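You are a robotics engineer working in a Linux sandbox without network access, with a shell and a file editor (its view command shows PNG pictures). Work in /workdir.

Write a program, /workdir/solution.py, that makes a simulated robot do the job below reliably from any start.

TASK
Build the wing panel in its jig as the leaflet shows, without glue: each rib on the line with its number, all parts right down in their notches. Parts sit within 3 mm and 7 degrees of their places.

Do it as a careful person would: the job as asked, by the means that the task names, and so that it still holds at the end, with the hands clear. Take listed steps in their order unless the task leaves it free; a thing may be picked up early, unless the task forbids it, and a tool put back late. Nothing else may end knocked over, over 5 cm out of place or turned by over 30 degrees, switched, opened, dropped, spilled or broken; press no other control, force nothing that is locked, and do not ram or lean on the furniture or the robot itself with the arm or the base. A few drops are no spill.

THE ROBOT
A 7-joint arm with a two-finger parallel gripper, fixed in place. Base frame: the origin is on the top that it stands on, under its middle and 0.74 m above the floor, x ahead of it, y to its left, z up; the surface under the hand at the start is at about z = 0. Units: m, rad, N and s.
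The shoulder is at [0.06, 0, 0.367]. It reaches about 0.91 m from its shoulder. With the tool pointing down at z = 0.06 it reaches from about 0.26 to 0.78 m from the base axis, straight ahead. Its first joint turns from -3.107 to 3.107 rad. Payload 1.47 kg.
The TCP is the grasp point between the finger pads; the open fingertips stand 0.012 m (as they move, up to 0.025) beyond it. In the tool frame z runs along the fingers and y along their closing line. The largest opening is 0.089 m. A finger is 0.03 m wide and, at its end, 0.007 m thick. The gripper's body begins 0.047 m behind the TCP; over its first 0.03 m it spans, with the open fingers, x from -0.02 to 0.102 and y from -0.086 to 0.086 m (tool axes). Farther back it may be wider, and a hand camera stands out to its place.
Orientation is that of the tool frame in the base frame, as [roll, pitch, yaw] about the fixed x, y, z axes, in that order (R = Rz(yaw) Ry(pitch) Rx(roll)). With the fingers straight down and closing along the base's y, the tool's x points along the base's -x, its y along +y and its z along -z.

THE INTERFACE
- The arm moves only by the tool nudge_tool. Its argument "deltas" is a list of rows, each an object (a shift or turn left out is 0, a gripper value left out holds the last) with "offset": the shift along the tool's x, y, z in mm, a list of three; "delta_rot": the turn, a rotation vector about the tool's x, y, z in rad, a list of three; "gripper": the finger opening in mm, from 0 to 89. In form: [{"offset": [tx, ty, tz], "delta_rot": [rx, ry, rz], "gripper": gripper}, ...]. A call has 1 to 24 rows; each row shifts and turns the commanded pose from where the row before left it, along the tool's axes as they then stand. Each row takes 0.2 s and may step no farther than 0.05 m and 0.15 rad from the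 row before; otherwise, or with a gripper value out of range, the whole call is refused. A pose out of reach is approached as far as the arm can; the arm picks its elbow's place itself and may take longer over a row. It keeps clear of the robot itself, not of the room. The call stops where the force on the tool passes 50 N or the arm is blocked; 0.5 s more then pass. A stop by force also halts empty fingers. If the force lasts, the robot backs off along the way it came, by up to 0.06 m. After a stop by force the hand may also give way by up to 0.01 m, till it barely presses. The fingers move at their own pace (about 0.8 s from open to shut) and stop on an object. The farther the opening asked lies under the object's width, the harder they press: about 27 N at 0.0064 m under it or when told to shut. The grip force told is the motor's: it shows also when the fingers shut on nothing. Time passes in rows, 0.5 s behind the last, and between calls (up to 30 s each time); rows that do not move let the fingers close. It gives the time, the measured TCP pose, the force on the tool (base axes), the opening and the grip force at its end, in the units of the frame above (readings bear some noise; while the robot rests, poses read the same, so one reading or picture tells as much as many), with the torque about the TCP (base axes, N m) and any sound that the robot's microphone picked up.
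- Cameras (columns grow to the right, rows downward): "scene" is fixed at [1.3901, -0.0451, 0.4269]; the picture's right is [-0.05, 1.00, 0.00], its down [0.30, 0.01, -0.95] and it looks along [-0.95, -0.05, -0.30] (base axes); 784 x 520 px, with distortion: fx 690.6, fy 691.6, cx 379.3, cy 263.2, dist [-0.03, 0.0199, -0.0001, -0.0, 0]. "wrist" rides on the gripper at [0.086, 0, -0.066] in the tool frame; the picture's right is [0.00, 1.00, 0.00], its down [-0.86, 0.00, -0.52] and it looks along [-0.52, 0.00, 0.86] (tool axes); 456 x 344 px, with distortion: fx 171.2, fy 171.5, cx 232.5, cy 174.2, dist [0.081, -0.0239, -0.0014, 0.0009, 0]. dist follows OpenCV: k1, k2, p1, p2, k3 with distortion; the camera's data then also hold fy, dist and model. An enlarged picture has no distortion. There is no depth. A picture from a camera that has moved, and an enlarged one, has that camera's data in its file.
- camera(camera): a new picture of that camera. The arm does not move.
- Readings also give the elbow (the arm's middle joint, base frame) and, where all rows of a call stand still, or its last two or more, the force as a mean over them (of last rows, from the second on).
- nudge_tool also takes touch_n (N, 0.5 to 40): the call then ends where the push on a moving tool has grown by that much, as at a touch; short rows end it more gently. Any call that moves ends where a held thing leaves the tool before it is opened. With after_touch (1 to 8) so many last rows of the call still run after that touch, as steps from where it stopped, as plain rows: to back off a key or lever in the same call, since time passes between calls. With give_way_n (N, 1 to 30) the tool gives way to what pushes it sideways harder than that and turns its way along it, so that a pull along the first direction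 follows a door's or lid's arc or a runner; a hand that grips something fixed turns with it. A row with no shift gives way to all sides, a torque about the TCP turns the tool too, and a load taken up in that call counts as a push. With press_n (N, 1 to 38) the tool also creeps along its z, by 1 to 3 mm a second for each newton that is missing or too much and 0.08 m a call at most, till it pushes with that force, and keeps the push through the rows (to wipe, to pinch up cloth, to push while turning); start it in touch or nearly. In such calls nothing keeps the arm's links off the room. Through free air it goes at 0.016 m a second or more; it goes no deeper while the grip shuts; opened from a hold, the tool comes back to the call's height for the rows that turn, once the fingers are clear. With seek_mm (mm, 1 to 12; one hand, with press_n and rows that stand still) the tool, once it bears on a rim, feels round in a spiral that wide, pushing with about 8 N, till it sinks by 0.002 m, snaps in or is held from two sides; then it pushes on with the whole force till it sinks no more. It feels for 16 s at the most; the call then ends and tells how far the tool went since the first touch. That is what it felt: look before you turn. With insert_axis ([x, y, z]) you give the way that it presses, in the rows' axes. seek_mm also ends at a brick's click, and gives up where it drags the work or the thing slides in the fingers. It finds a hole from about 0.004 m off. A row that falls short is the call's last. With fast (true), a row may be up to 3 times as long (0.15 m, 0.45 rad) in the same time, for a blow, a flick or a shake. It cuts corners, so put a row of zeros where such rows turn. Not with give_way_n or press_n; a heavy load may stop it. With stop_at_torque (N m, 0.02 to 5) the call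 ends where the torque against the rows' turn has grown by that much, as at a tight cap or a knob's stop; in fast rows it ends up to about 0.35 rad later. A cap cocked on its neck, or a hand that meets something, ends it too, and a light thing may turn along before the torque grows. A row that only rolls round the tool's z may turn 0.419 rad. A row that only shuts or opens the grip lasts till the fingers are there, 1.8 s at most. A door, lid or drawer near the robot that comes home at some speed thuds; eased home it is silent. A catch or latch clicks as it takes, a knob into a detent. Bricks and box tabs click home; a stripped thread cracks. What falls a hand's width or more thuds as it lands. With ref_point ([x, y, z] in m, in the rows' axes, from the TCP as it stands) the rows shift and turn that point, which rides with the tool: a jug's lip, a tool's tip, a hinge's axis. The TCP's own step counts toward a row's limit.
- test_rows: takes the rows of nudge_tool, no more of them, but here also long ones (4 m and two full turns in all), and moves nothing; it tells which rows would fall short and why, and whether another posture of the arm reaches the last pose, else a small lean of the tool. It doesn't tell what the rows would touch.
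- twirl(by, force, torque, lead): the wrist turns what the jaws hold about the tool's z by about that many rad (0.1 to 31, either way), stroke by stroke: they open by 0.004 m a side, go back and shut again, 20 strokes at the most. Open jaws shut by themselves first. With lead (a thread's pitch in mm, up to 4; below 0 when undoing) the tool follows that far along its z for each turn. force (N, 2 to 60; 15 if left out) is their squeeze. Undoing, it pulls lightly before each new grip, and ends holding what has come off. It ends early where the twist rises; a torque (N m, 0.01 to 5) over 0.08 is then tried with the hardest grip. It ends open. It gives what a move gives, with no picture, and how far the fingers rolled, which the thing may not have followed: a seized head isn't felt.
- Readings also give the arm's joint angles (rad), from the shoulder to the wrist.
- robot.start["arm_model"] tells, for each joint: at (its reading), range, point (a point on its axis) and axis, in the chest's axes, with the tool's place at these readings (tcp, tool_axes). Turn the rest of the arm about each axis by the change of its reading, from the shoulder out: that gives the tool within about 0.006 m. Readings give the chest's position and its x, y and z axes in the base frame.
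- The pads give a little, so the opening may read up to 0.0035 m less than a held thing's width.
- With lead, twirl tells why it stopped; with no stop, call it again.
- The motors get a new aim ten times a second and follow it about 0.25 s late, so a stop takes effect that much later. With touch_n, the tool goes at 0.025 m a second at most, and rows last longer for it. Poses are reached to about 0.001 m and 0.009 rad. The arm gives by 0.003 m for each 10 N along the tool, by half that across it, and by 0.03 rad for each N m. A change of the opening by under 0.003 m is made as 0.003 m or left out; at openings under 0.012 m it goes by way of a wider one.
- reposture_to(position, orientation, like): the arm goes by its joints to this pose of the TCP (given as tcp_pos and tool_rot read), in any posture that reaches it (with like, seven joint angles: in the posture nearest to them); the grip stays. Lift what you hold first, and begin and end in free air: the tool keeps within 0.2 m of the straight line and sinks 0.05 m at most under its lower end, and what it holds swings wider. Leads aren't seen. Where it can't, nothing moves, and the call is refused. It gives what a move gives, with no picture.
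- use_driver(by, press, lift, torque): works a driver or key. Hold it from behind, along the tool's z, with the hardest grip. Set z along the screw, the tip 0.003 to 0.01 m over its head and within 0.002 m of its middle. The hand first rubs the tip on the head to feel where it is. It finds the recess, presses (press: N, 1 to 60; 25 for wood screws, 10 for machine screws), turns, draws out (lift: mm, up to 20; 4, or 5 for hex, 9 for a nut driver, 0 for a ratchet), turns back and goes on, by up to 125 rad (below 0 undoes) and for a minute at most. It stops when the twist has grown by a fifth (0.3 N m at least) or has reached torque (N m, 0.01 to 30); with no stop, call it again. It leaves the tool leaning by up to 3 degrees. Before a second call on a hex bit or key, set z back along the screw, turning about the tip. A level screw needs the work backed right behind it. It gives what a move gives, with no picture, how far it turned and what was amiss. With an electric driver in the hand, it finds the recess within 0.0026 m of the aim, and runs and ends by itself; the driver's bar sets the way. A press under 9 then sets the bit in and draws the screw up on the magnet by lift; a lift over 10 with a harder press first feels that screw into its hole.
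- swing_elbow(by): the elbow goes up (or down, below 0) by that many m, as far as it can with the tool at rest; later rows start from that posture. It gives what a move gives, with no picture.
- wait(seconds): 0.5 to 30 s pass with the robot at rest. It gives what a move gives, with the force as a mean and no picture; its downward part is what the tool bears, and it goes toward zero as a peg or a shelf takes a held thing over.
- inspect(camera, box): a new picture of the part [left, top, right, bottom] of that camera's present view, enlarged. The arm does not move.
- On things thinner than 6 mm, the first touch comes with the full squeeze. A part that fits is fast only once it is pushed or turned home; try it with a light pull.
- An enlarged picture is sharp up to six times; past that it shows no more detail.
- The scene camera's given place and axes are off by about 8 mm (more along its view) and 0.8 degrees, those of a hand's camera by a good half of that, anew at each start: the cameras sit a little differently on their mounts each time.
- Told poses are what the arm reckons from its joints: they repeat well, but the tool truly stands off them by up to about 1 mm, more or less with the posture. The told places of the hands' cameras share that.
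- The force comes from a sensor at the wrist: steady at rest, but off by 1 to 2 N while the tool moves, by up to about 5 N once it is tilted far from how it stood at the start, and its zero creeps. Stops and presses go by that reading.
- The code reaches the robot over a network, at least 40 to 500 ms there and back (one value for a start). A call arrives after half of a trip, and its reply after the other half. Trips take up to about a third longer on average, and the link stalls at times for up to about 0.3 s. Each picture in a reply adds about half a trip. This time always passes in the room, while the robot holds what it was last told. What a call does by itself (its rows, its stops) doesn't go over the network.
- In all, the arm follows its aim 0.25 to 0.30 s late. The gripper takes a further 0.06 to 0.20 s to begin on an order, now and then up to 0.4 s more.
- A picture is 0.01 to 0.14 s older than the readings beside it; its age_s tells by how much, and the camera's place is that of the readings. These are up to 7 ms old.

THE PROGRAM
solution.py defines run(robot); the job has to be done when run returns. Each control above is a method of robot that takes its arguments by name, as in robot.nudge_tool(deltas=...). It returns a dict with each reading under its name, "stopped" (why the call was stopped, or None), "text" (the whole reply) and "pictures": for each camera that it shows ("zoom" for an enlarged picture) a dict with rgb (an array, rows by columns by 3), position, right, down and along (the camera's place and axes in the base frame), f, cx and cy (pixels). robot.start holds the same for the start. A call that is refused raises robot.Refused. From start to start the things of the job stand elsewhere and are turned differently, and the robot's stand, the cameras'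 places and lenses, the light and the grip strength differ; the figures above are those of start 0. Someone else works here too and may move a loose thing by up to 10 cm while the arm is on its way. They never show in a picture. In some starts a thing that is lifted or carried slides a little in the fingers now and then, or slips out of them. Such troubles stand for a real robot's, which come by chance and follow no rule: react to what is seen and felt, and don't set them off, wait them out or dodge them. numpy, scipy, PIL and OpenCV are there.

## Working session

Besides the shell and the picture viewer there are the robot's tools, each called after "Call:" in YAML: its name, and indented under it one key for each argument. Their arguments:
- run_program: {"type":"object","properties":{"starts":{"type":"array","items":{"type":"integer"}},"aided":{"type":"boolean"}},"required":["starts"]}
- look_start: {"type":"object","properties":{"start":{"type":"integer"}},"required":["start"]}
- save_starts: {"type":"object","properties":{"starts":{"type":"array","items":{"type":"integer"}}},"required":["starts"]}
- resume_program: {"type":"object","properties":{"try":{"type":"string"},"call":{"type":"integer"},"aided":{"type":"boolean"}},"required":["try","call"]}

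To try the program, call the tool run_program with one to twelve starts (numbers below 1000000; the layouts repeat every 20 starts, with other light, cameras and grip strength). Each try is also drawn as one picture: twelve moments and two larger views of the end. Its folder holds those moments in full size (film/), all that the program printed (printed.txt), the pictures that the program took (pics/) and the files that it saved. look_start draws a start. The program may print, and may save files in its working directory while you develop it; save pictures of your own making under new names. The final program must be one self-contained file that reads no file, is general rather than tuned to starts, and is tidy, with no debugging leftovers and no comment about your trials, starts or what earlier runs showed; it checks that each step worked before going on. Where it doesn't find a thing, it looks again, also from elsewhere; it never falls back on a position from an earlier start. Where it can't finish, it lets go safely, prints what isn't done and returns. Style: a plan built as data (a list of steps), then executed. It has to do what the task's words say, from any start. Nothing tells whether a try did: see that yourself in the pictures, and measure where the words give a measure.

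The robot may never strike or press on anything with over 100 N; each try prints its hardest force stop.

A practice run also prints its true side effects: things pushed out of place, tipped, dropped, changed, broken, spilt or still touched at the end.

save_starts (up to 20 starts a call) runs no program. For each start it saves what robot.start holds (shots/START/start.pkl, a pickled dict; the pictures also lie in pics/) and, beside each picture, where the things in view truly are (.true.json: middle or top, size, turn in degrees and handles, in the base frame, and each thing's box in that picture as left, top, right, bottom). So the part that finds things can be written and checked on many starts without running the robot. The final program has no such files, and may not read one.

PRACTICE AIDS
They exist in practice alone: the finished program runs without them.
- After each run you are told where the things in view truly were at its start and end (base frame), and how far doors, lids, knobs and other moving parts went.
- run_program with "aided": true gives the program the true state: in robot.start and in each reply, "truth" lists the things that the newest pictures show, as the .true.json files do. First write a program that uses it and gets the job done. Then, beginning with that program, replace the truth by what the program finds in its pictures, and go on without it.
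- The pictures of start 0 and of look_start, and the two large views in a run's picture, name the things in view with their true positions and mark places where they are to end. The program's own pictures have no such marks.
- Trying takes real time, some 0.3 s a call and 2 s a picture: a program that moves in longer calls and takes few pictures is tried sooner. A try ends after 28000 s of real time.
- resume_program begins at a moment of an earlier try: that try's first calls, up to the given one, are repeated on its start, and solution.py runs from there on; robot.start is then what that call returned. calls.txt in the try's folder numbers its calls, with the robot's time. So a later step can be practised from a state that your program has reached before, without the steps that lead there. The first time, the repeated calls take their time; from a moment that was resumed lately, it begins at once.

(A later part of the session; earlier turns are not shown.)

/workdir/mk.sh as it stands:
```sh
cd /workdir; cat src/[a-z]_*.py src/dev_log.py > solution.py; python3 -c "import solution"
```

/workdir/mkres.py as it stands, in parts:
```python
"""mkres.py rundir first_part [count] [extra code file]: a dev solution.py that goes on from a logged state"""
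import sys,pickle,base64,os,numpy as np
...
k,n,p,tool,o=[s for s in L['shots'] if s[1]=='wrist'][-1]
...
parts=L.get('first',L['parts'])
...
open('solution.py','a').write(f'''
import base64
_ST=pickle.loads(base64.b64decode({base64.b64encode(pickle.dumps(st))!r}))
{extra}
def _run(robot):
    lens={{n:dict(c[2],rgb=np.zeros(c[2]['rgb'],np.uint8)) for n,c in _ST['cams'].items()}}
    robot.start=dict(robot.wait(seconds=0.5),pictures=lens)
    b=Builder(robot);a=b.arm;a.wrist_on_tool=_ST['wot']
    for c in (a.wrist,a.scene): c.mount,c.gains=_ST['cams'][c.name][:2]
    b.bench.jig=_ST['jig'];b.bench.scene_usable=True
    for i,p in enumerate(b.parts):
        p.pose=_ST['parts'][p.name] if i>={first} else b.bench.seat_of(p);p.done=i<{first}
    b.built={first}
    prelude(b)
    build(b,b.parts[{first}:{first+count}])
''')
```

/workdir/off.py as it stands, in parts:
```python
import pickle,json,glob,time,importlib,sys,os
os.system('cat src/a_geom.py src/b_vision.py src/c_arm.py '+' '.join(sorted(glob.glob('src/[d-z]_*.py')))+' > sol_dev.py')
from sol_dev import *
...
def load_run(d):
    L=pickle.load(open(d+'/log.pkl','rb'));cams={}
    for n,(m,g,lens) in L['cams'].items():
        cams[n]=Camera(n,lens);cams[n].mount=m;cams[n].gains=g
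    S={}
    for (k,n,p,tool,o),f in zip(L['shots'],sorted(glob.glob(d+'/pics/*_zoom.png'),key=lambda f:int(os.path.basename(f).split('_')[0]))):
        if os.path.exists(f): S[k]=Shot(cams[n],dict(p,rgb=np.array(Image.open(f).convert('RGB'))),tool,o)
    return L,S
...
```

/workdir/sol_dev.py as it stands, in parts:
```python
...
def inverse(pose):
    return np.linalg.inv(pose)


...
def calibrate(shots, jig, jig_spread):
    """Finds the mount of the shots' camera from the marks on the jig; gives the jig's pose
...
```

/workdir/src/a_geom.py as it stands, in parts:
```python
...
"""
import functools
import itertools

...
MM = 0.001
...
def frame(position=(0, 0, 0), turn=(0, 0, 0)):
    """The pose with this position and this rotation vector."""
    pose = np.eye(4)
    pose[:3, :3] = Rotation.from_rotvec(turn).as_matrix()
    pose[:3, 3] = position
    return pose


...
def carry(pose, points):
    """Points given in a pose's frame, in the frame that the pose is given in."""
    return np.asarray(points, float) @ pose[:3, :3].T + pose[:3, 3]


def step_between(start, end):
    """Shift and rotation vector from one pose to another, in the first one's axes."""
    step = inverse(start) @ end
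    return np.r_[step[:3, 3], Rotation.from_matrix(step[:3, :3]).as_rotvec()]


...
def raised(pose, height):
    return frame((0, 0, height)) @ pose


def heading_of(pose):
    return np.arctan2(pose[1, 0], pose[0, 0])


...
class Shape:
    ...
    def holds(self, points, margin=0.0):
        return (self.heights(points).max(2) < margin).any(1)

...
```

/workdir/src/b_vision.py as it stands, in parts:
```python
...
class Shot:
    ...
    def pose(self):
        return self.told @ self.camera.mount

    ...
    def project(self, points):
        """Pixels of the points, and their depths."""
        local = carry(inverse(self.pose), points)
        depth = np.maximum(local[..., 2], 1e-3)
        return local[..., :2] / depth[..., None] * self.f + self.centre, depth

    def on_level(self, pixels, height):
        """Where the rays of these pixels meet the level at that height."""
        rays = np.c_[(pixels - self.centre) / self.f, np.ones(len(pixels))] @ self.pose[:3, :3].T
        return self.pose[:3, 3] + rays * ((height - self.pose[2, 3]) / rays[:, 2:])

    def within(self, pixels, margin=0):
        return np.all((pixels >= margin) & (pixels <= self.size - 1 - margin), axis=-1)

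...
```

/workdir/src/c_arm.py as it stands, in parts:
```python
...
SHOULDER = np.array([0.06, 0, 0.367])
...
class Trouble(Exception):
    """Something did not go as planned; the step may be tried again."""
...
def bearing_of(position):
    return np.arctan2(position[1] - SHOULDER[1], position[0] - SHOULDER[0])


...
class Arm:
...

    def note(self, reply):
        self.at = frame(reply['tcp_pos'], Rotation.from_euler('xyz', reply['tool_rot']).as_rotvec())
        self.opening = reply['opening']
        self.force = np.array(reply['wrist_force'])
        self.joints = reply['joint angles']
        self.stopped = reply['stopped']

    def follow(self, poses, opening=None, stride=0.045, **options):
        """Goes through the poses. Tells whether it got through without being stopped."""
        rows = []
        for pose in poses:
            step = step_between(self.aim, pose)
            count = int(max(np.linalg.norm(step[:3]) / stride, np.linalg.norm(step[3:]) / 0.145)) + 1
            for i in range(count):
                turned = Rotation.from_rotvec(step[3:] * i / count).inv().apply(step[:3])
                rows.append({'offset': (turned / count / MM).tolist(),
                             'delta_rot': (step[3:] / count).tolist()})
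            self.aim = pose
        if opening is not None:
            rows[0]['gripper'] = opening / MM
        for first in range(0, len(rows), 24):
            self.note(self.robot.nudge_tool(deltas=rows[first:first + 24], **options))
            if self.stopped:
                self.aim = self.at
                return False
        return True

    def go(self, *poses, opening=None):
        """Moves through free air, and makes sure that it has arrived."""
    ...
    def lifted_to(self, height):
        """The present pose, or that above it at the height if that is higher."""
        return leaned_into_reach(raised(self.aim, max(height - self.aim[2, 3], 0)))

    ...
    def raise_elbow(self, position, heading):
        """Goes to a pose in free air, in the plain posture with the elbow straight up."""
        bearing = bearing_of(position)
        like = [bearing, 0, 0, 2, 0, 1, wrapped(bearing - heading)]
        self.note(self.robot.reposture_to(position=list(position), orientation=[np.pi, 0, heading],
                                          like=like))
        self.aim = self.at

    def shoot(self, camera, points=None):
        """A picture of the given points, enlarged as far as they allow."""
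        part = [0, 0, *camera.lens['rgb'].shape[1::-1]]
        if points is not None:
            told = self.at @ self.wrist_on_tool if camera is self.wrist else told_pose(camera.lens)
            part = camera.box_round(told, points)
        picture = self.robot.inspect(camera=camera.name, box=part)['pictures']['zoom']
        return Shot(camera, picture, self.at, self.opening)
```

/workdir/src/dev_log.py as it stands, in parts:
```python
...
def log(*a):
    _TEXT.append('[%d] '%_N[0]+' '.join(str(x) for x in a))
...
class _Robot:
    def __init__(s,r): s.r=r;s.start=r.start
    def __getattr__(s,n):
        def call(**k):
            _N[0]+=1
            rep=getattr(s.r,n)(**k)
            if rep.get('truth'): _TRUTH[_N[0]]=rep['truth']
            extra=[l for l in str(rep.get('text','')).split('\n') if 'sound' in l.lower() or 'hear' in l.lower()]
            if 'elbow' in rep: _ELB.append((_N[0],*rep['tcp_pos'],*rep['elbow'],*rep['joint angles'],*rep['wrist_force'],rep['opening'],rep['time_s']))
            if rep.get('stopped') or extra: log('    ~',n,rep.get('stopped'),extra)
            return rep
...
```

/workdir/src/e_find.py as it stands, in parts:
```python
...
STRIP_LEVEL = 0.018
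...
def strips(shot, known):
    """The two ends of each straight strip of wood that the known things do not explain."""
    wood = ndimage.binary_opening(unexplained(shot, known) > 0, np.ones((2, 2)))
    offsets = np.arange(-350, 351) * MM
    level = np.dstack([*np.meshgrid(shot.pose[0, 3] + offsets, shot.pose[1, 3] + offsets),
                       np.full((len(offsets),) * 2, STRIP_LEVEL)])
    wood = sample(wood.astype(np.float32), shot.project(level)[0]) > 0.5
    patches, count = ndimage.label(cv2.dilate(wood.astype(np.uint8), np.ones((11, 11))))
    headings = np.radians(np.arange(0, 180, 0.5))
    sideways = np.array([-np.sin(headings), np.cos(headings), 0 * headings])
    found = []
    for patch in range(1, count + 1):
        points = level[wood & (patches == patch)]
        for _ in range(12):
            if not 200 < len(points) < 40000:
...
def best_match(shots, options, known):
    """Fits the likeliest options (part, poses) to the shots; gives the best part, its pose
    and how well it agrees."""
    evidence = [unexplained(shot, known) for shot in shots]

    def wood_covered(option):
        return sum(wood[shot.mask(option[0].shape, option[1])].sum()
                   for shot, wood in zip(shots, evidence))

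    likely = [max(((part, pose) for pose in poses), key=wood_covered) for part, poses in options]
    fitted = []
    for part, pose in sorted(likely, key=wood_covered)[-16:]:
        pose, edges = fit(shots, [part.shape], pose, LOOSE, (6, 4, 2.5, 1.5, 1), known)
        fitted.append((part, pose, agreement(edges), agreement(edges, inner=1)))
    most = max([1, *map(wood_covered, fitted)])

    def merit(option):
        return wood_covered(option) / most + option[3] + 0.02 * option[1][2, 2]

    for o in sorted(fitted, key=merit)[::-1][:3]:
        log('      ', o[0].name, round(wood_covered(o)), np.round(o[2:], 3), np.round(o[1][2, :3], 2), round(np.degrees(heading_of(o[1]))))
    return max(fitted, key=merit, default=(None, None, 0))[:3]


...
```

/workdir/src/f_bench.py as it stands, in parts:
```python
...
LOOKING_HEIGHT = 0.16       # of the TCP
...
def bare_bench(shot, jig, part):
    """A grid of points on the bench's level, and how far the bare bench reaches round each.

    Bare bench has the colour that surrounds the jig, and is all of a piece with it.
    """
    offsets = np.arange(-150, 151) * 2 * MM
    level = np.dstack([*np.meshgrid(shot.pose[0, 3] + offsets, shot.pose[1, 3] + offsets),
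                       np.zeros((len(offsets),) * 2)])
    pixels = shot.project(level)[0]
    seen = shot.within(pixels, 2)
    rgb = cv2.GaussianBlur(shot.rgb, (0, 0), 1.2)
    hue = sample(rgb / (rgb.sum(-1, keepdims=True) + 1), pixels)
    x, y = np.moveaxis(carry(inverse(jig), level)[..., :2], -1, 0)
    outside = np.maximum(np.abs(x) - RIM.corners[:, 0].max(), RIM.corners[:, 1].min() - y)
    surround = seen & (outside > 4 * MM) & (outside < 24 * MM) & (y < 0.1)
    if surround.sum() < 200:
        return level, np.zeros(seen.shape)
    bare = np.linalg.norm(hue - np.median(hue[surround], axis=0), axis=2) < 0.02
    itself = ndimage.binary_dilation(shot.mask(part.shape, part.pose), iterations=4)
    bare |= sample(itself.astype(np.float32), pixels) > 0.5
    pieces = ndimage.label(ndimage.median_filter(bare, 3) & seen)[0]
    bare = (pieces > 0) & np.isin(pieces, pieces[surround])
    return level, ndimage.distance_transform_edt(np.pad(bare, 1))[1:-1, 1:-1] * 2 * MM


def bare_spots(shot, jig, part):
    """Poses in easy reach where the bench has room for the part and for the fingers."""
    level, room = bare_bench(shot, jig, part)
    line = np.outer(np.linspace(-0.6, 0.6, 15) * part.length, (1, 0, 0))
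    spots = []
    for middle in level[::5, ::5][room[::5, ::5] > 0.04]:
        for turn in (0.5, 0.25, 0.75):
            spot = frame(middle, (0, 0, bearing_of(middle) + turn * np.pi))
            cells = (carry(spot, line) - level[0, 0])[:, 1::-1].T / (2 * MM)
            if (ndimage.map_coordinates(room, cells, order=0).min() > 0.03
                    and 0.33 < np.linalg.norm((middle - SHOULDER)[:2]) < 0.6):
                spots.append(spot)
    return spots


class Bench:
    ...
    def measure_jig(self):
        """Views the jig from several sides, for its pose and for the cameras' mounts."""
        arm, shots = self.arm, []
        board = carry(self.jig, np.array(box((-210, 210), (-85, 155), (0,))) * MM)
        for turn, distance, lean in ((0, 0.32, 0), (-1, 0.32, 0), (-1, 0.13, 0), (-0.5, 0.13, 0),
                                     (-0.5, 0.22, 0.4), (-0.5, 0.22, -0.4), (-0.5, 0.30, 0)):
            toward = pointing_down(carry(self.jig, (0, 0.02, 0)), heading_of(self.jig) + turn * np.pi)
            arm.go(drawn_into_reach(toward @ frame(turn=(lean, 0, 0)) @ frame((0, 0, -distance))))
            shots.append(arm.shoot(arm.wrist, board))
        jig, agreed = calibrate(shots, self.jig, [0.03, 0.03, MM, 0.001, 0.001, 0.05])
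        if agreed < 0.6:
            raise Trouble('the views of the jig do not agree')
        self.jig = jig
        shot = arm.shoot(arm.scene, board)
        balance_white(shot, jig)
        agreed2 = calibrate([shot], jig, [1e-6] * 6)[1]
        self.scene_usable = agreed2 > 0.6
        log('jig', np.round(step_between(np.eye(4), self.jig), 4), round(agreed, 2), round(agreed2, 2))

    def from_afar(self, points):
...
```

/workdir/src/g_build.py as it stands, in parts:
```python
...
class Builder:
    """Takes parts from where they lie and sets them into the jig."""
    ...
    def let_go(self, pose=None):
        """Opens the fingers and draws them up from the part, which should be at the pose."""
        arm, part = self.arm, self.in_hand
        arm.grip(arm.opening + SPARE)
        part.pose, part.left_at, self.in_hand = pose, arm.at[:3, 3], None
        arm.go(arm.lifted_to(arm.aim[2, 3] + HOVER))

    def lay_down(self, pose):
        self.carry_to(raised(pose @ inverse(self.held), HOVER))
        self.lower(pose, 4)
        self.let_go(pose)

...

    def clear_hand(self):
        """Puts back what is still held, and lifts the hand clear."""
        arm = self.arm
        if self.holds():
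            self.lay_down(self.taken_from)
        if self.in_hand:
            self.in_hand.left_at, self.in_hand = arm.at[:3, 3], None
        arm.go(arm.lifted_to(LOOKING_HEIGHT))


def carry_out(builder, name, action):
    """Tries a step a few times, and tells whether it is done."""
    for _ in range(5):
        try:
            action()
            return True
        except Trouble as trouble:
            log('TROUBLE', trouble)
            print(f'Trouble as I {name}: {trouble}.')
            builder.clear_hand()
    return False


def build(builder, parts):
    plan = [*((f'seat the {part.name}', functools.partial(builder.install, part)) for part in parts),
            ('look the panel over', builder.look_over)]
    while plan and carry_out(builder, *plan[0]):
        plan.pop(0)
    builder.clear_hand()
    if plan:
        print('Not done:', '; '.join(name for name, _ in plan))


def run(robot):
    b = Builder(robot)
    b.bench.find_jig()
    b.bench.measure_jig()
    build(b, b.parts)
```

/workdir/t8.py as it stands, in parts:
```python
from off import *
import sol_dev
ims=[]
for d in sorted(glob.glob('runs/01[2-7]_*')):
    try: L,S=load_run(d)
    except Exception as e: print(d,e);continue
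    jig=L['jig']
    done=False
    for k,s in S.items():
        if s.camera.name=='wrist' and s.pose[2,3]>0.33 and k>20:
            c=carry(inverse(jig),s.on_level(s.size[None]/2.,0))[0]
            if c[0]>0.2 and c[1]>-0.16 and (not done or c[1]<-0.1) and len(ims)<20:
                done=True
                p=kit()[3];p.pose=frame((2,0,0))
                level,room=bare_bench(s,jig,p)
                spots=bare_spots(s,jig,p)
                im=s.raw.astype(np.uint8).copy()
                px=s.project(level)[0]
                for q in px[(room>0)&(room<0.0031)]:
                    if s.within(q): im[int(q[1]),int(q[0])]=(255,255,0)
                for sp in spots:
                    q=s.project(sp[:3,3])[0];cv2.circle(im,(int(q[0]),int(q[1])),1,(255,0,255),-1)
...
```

View /workdir/tmp/a.png

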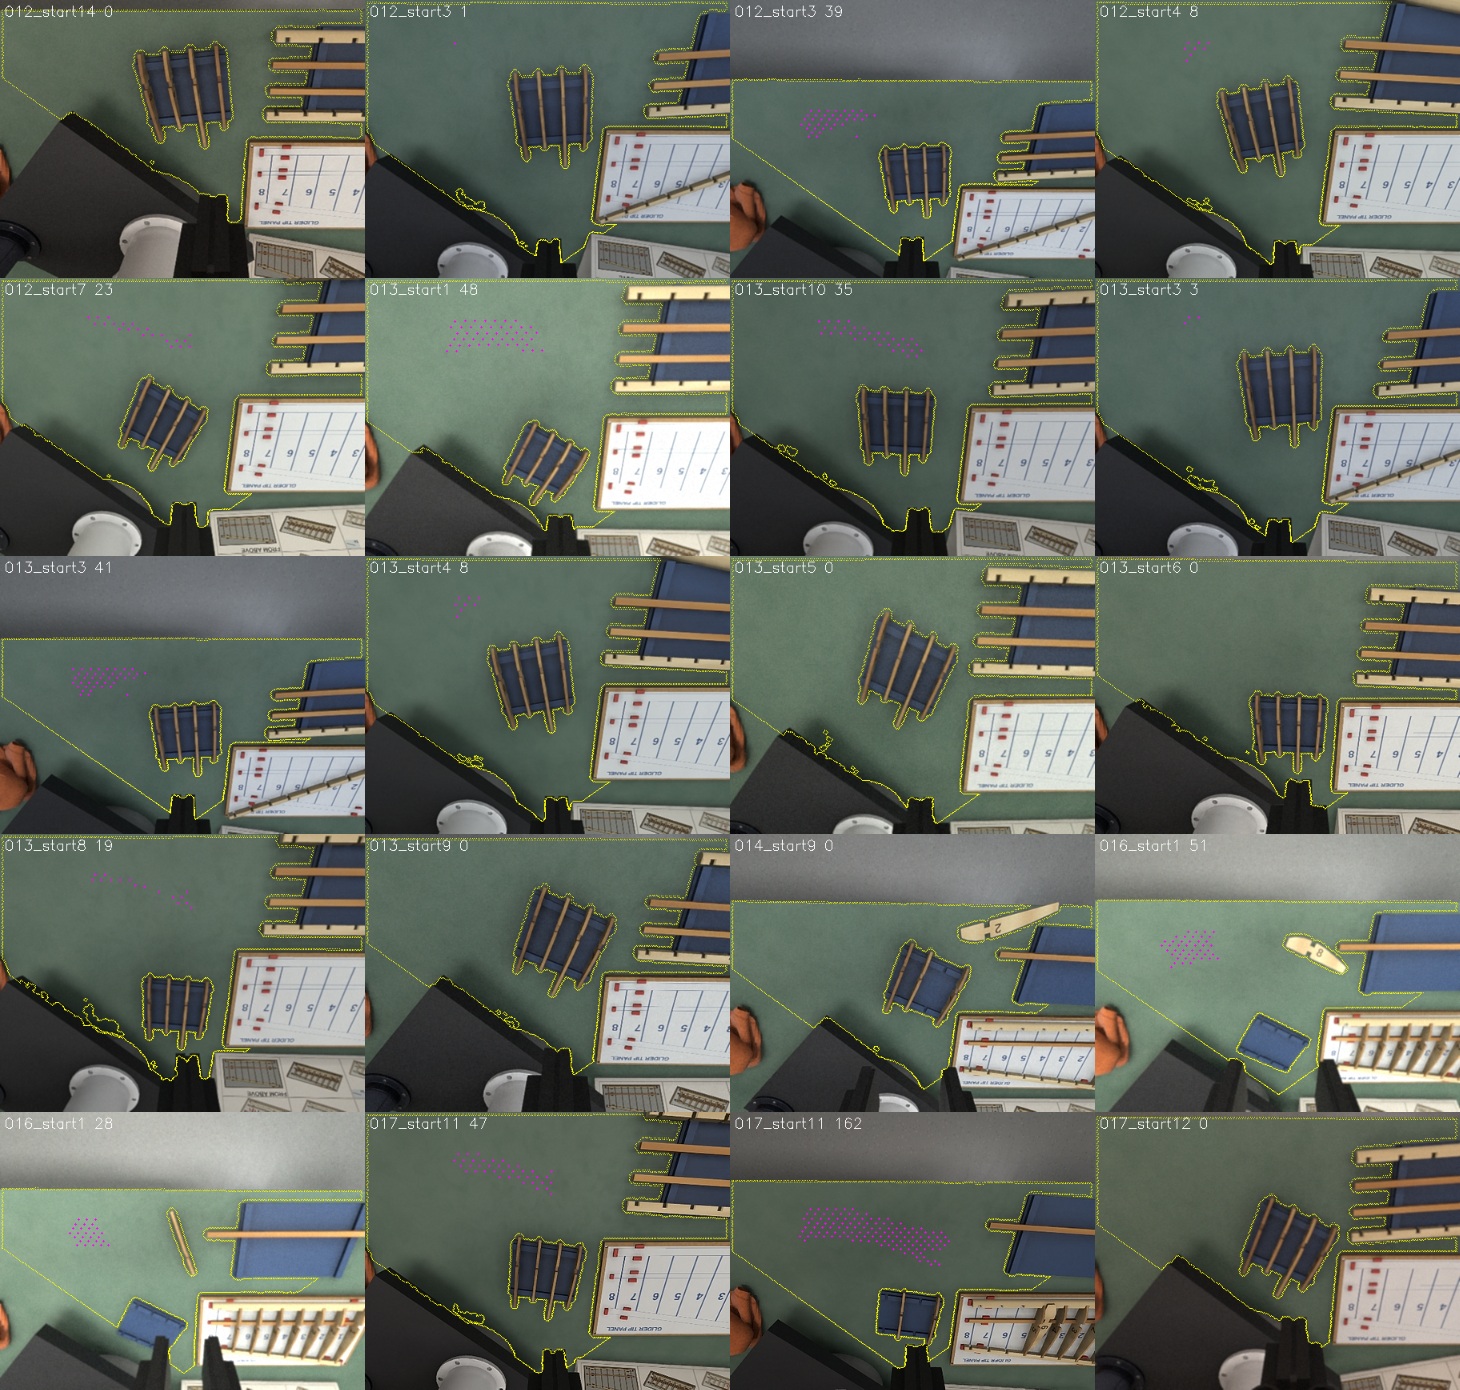

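```bash
cd /workdir && python3 - <<'E'
def sub(f,a,b):
    s=open(f).read(); assert s.count(a)==1,(f,a,s.count(a)); open(f,'w').write(s.replace(a,b))
f='src/f_bench.py'
sub(f,'''    offsets = np.arange(-150, 151) * 2 * MM
    level = np.dstack([*np.meshgrid(shot.pose[0, 3] + offsets, shot.pose[1, 3] + offsets),
                       np.zeros((len(offsets),) * 2)])
    pixels = shot.project(level)[0]
    seen''','''    level = shot.grid(0, 2 * MM)
    pixels = shot.project(level)[0]
    seen''')
sub(f,'''    line = np.outer(np.linspace(-0.6, 0.6, 15) * part.length, (1, 0, 0))
    spots = []
    for middle in level[::5, ::5][room[::5, ::5] > 0.04]:
        for turn in (0.5, 0.25, 0.75):
            spot = frame(middle, (0, 0, bearing_of(middle) + turn * np.pi))
            cells = (carry(spot, line) - level[0, 0])[:, 1::-1].T / (2 * MM)
            if (ndimage.map_coordinates(room, cells, order=0).min() > 0.03
                    and 0.33 < np.linalg.norm((middle - SHOULDER)[:2]) < 0.6):
                spots.append(spot)
    return spots
''','''    line = np.outer(np.linspace(-0.5, 0.5, 15) * part.length, (1, 0, 0))
    distance = np.linalg.norm((level - SHOULDER)[..., :2], axis=2)
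    usable = (room > 0.04) & (distance > 0.27) & (distance < 0.6) & (level[..., 0] > 0.22)
    spots = []
    for middle in level[::5, ::5][usable[::5, ::5]]:
        for turn in (0.5, 0.35, 0.65, 0.2, 0.8):
            spot = frame(middle, (0, 0, bearing_of(middle) + turn * np.pi))
            cells = (carry(spot, line) - level[0, 0])[:, 1::-1].T / (2 * MM)
            if ndimage.map_coordinates(room, cells, order=0).min() > 0.03:
                spots.append(spot)
    return spots
''')
sub(f,'''        agreed2 = calibrate([shot], jig, [1e-6] * 6)[1]
        self.scene_usable = agreed2 > 0.6
        log('jig', np.round(step_between(np.eye(4), self.jig), 4), round(agreed, 2), round(agreed2, 2))
''','''        self.scene_usable = calibrate([shot], jig, [1e-6] * 6)[1] > 0.6
        log('jig', np.round(step_between(np.eye(4), self.jig), 4), round(agreed, 2), self.scene_usable)
''')
f='src/b_vision.py'
sub(f,'''    def within(self''','''    def grid(self, height, pitch):
        """Points on the level at that height, round the middle of the picture."""
        x, y = self.on_level(self.size[None] / 2, height)[0, :2]
        offsets = np.arange(-0.35, 0.35, pitch)
        return np.dstack(np.broadcast_arrays(x + offsets, y + offsets[:, None], height))

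    def within(self''')
f='src/e_find.py'
sub(f,'''    offsets = np.arange(-350, 351) * MM
    level = np.dstack([*np.meshgrid(shot.pose[0, 3] + offsets, shot.pose[1, 3] + offsets),
                       np.full((len(offsets),) * 2, STRIP_LEVEL)])
''','''    level = shot.grid(STRIP_LEVEL, MM)
''')
sub(f,'''    for o in sorted(fitted, key=merit)[::-1][:3]:
        log('      ', o[0].name, round(wood_covered(o)), np.round(o[2:], 3), np.round(o[1][2, :3], 2), round(np.degrees(heading_of(o[1]))))
''','''    log('      ', *(f'| {o[0].name} {wood_covered(o):.0f} {np.round(o[2:], 2)} {np.round(o[1][2, :3], 2)} {np.degrees(heading_of(o[1])):.0f}' for o in sorted(fitted, key=merit)[::-1][:3]))
''')
f='src/c_arm.py'
sub(f,'''    def note(self, reply):''','''    def call(self, control, **arguments):
        try:
            return getattr(self.robot, control)(**arguments)
        except self.robot.Refused as refusal:
            self.aim = self.at
            raise Trouble(str(refusal)) from refusal

    def note(self, reply):''')
sub(f,"self.robot.nudge_tool(deltas=rows[first:first + 24], **options)","self.call('nudge_tool', deltas=rows[first:first + 24], **options)")
sub(f,'''self.robot.reposture_to(position=list(position), orientation=[np.pi, 0, heading],
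                                          like=like))''','''self.call('reposture_to', position=list(position), like=like,
                            orientation=[np.pi, 0, heading]))''')
sub(f,"self.robot.inspect(camera=camera.name, box=part)","self.call('inspect', camera=camera.name, box=part)")
f='src/dev_log.py'
sub(f,"s.r=r;s.start=r.start","s.r=r;s.start=r.start;s.Refused=r.Refused")
f='src/g_build.py'
s=open(f).read()
a=s.index('    def clear_hand(self):')
s=s[:a]+'''    def clear_hand(self):
        """Puts back what is still held, or else sets it down where it is; lifts the hand clear."""
        arm = self.arm
        if self.holds():
            with contextlib.suppress(Trouble):
                self.lay_down(self.taken_from)
        with contextlib.suppress(Trouble):
            if self.holds():
                arm.follow([raised(arm.aim, 0.03 - arm.aim[2, 3])], stride=0.005, touch_n=4)
                self.let_go()
            if self.in_hand:
                self.in_hand.left_at, self.in_hand = arm.at[:3, 3], None
            arm.go(arm.lifted_to(LOOKING_HEIGHT))


# ---------------------------------------------------------------- the plan

TRIES = 5


def make_plan(builder):
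    """The steps of the job, as pairs of a name and an action."""
    return [('find the jig', builder.bench.find_jig),
            ('measure the jig', builder.bench.measure_jig),
            *((f'seat the {part.name}', functools.partial(builder.install, part))
              for part in builder.parts),
            ('look the panel over', builder.look_over)]


def carry_out(builder, name, action):
    """Tries a step a few times, and tells whether it is done."""
    for _ in range(TRIES):
        try:
            action()
            return True
        except Trouble as trouble:
            log('TROUBLE', trouble)
            print(f'Trying to {name}: {trouble}.')
            builder.clear_hand()
    return False


def execute(builder, plan):
    while plan and carry_out(builder, *plan[0]):
        plan.pop(0)
    builder.clear_hand()
    if plan:
        print('Not done:', '; '.join(name for name, _ in plan) + '.')
    else:
        print('The wing panel is built.')


def run(robot):
    builder = Builder(robot)
    execute(builder, make_plan(builder))
'''
open(f,'w').write(s)
sub('src/a_geom.py','import functools\n','import contextlib\nimport functools\n')
sub('mkres.py',"build(b,b.parts[{first}:{first+count}])","plan=make_plan(b);execute(b,plan[2+{first}:2+min(12,{first+count})]+plan[-1:]*LOOK)")
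sub('mkres.py',"import base64\n_ST","import base64\nLOOK=1\n_ST")
E
python3 t8.py; sh mk.sh
```

```text
(no output)
```

View /workdir/tmp/a.png

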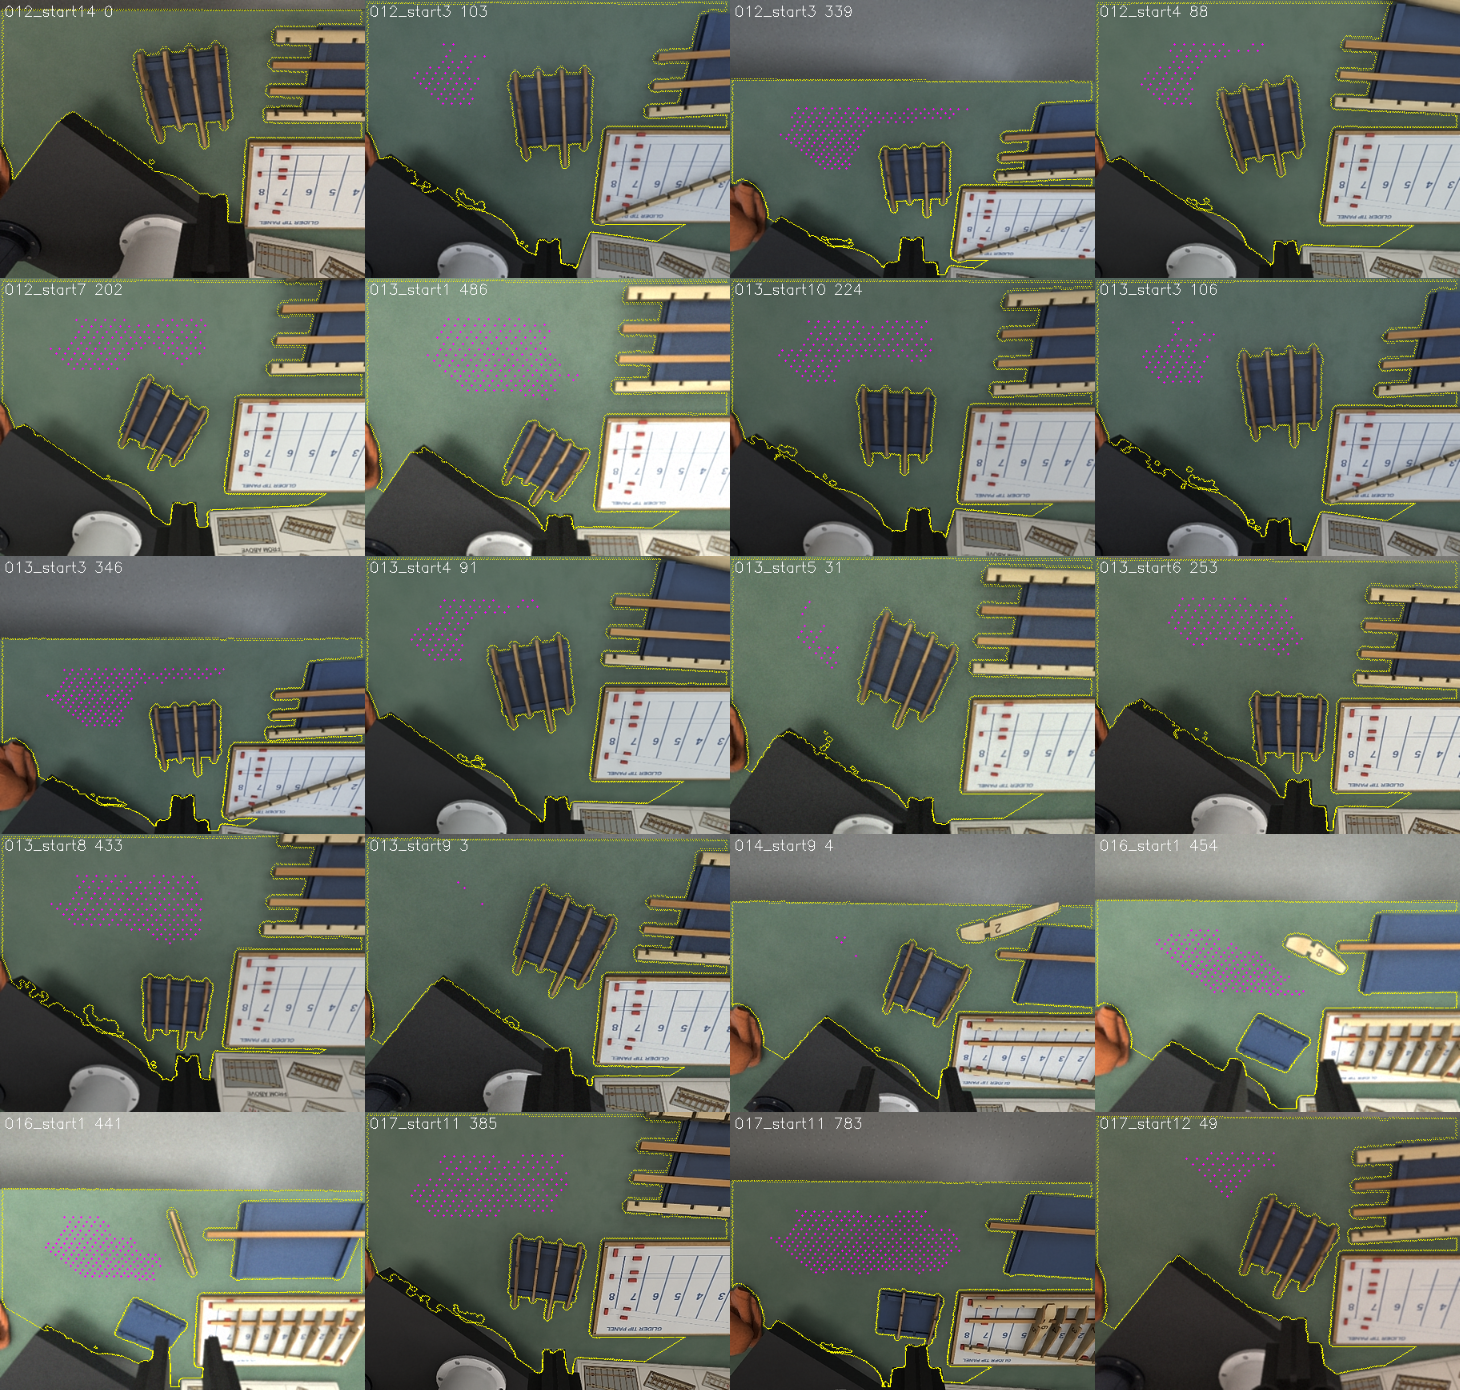

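```bash
cd /workdir && cat > t9.py <<'E'
from off import *
for d,k0,px in (('012_start14',None,(72,113)),('013_start9',None,(443-365,978-834)),('017_start12',None,(1178-1095,1256-1112))):
    L,S=load_run('runs/'+d);jig=L['jig']
    for k,s in S.items():
        if s.camera.name=='wrist' and s.pose[2,3]>0.33 and k>20:
            c=carry(inverse(jig),s.on_level(s.size[None]/2.,0))[0]
            if c[0]>0.2:
                print(d,s.on_level(np.array([px])/.8,0.1).round(3),s.on_level(np.array([[10,10],[150,10],[100,100]]),0).round(2).tolist(),jig[:2,3].round(3));break
E
python3 t9.py
```

```text
012_start14 [[0.156 0.21  0.1  ]] [[0.16, 0.35, 0.0], [0.26, 0.25, 0.0], [0.14, 0.24, 0.0]] [ 0.339 -0.176]
013_start9 [[0.155 0.21  0.1  ]] [[0.19, 0.38, 0.0], [0.29, 0.28, 0.0], [0.18, 0.27, 0.0]] [ 0.375 -0.142]
017_start12 [[0.155 0.213 0.1  ]] [[0.19, 0.39, 0.0], [0.29, 0.29, 0.0], [0.18, 0.28, 0.0]] [ 0.375 -0.14 ]
```

```bash
cd /workdir && sed -i 's/(distance < 0.6) & (level\[..., 0\] > 0.22)/(distance < 0.68) \& (level[..., 0] > 0.24)/' src/f_bench.py && grep -n "usable" src/f_bench.py && sh mk.sh
```

```text
52:    usable = (room > 0.04) & (distance > 0.27) & (distance < 0.68) & (level[..., 0] > 0.24)
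54:    for middle in level[::5, ::5][usable[::5, ::5]]:
69:        self.scene_usable = False
107:        self.scene_usable = calibrate([shot], jig, [1e-6] * 6)[1] > 0.6
108:        log('jig', np.round(step_between(np.eye(4), self.jig), 4), round(agreed, 2), self.scene_usable)
112:        return [self.arm.shoot(self.arm.scene, points)] if self.scene_usable else []
```

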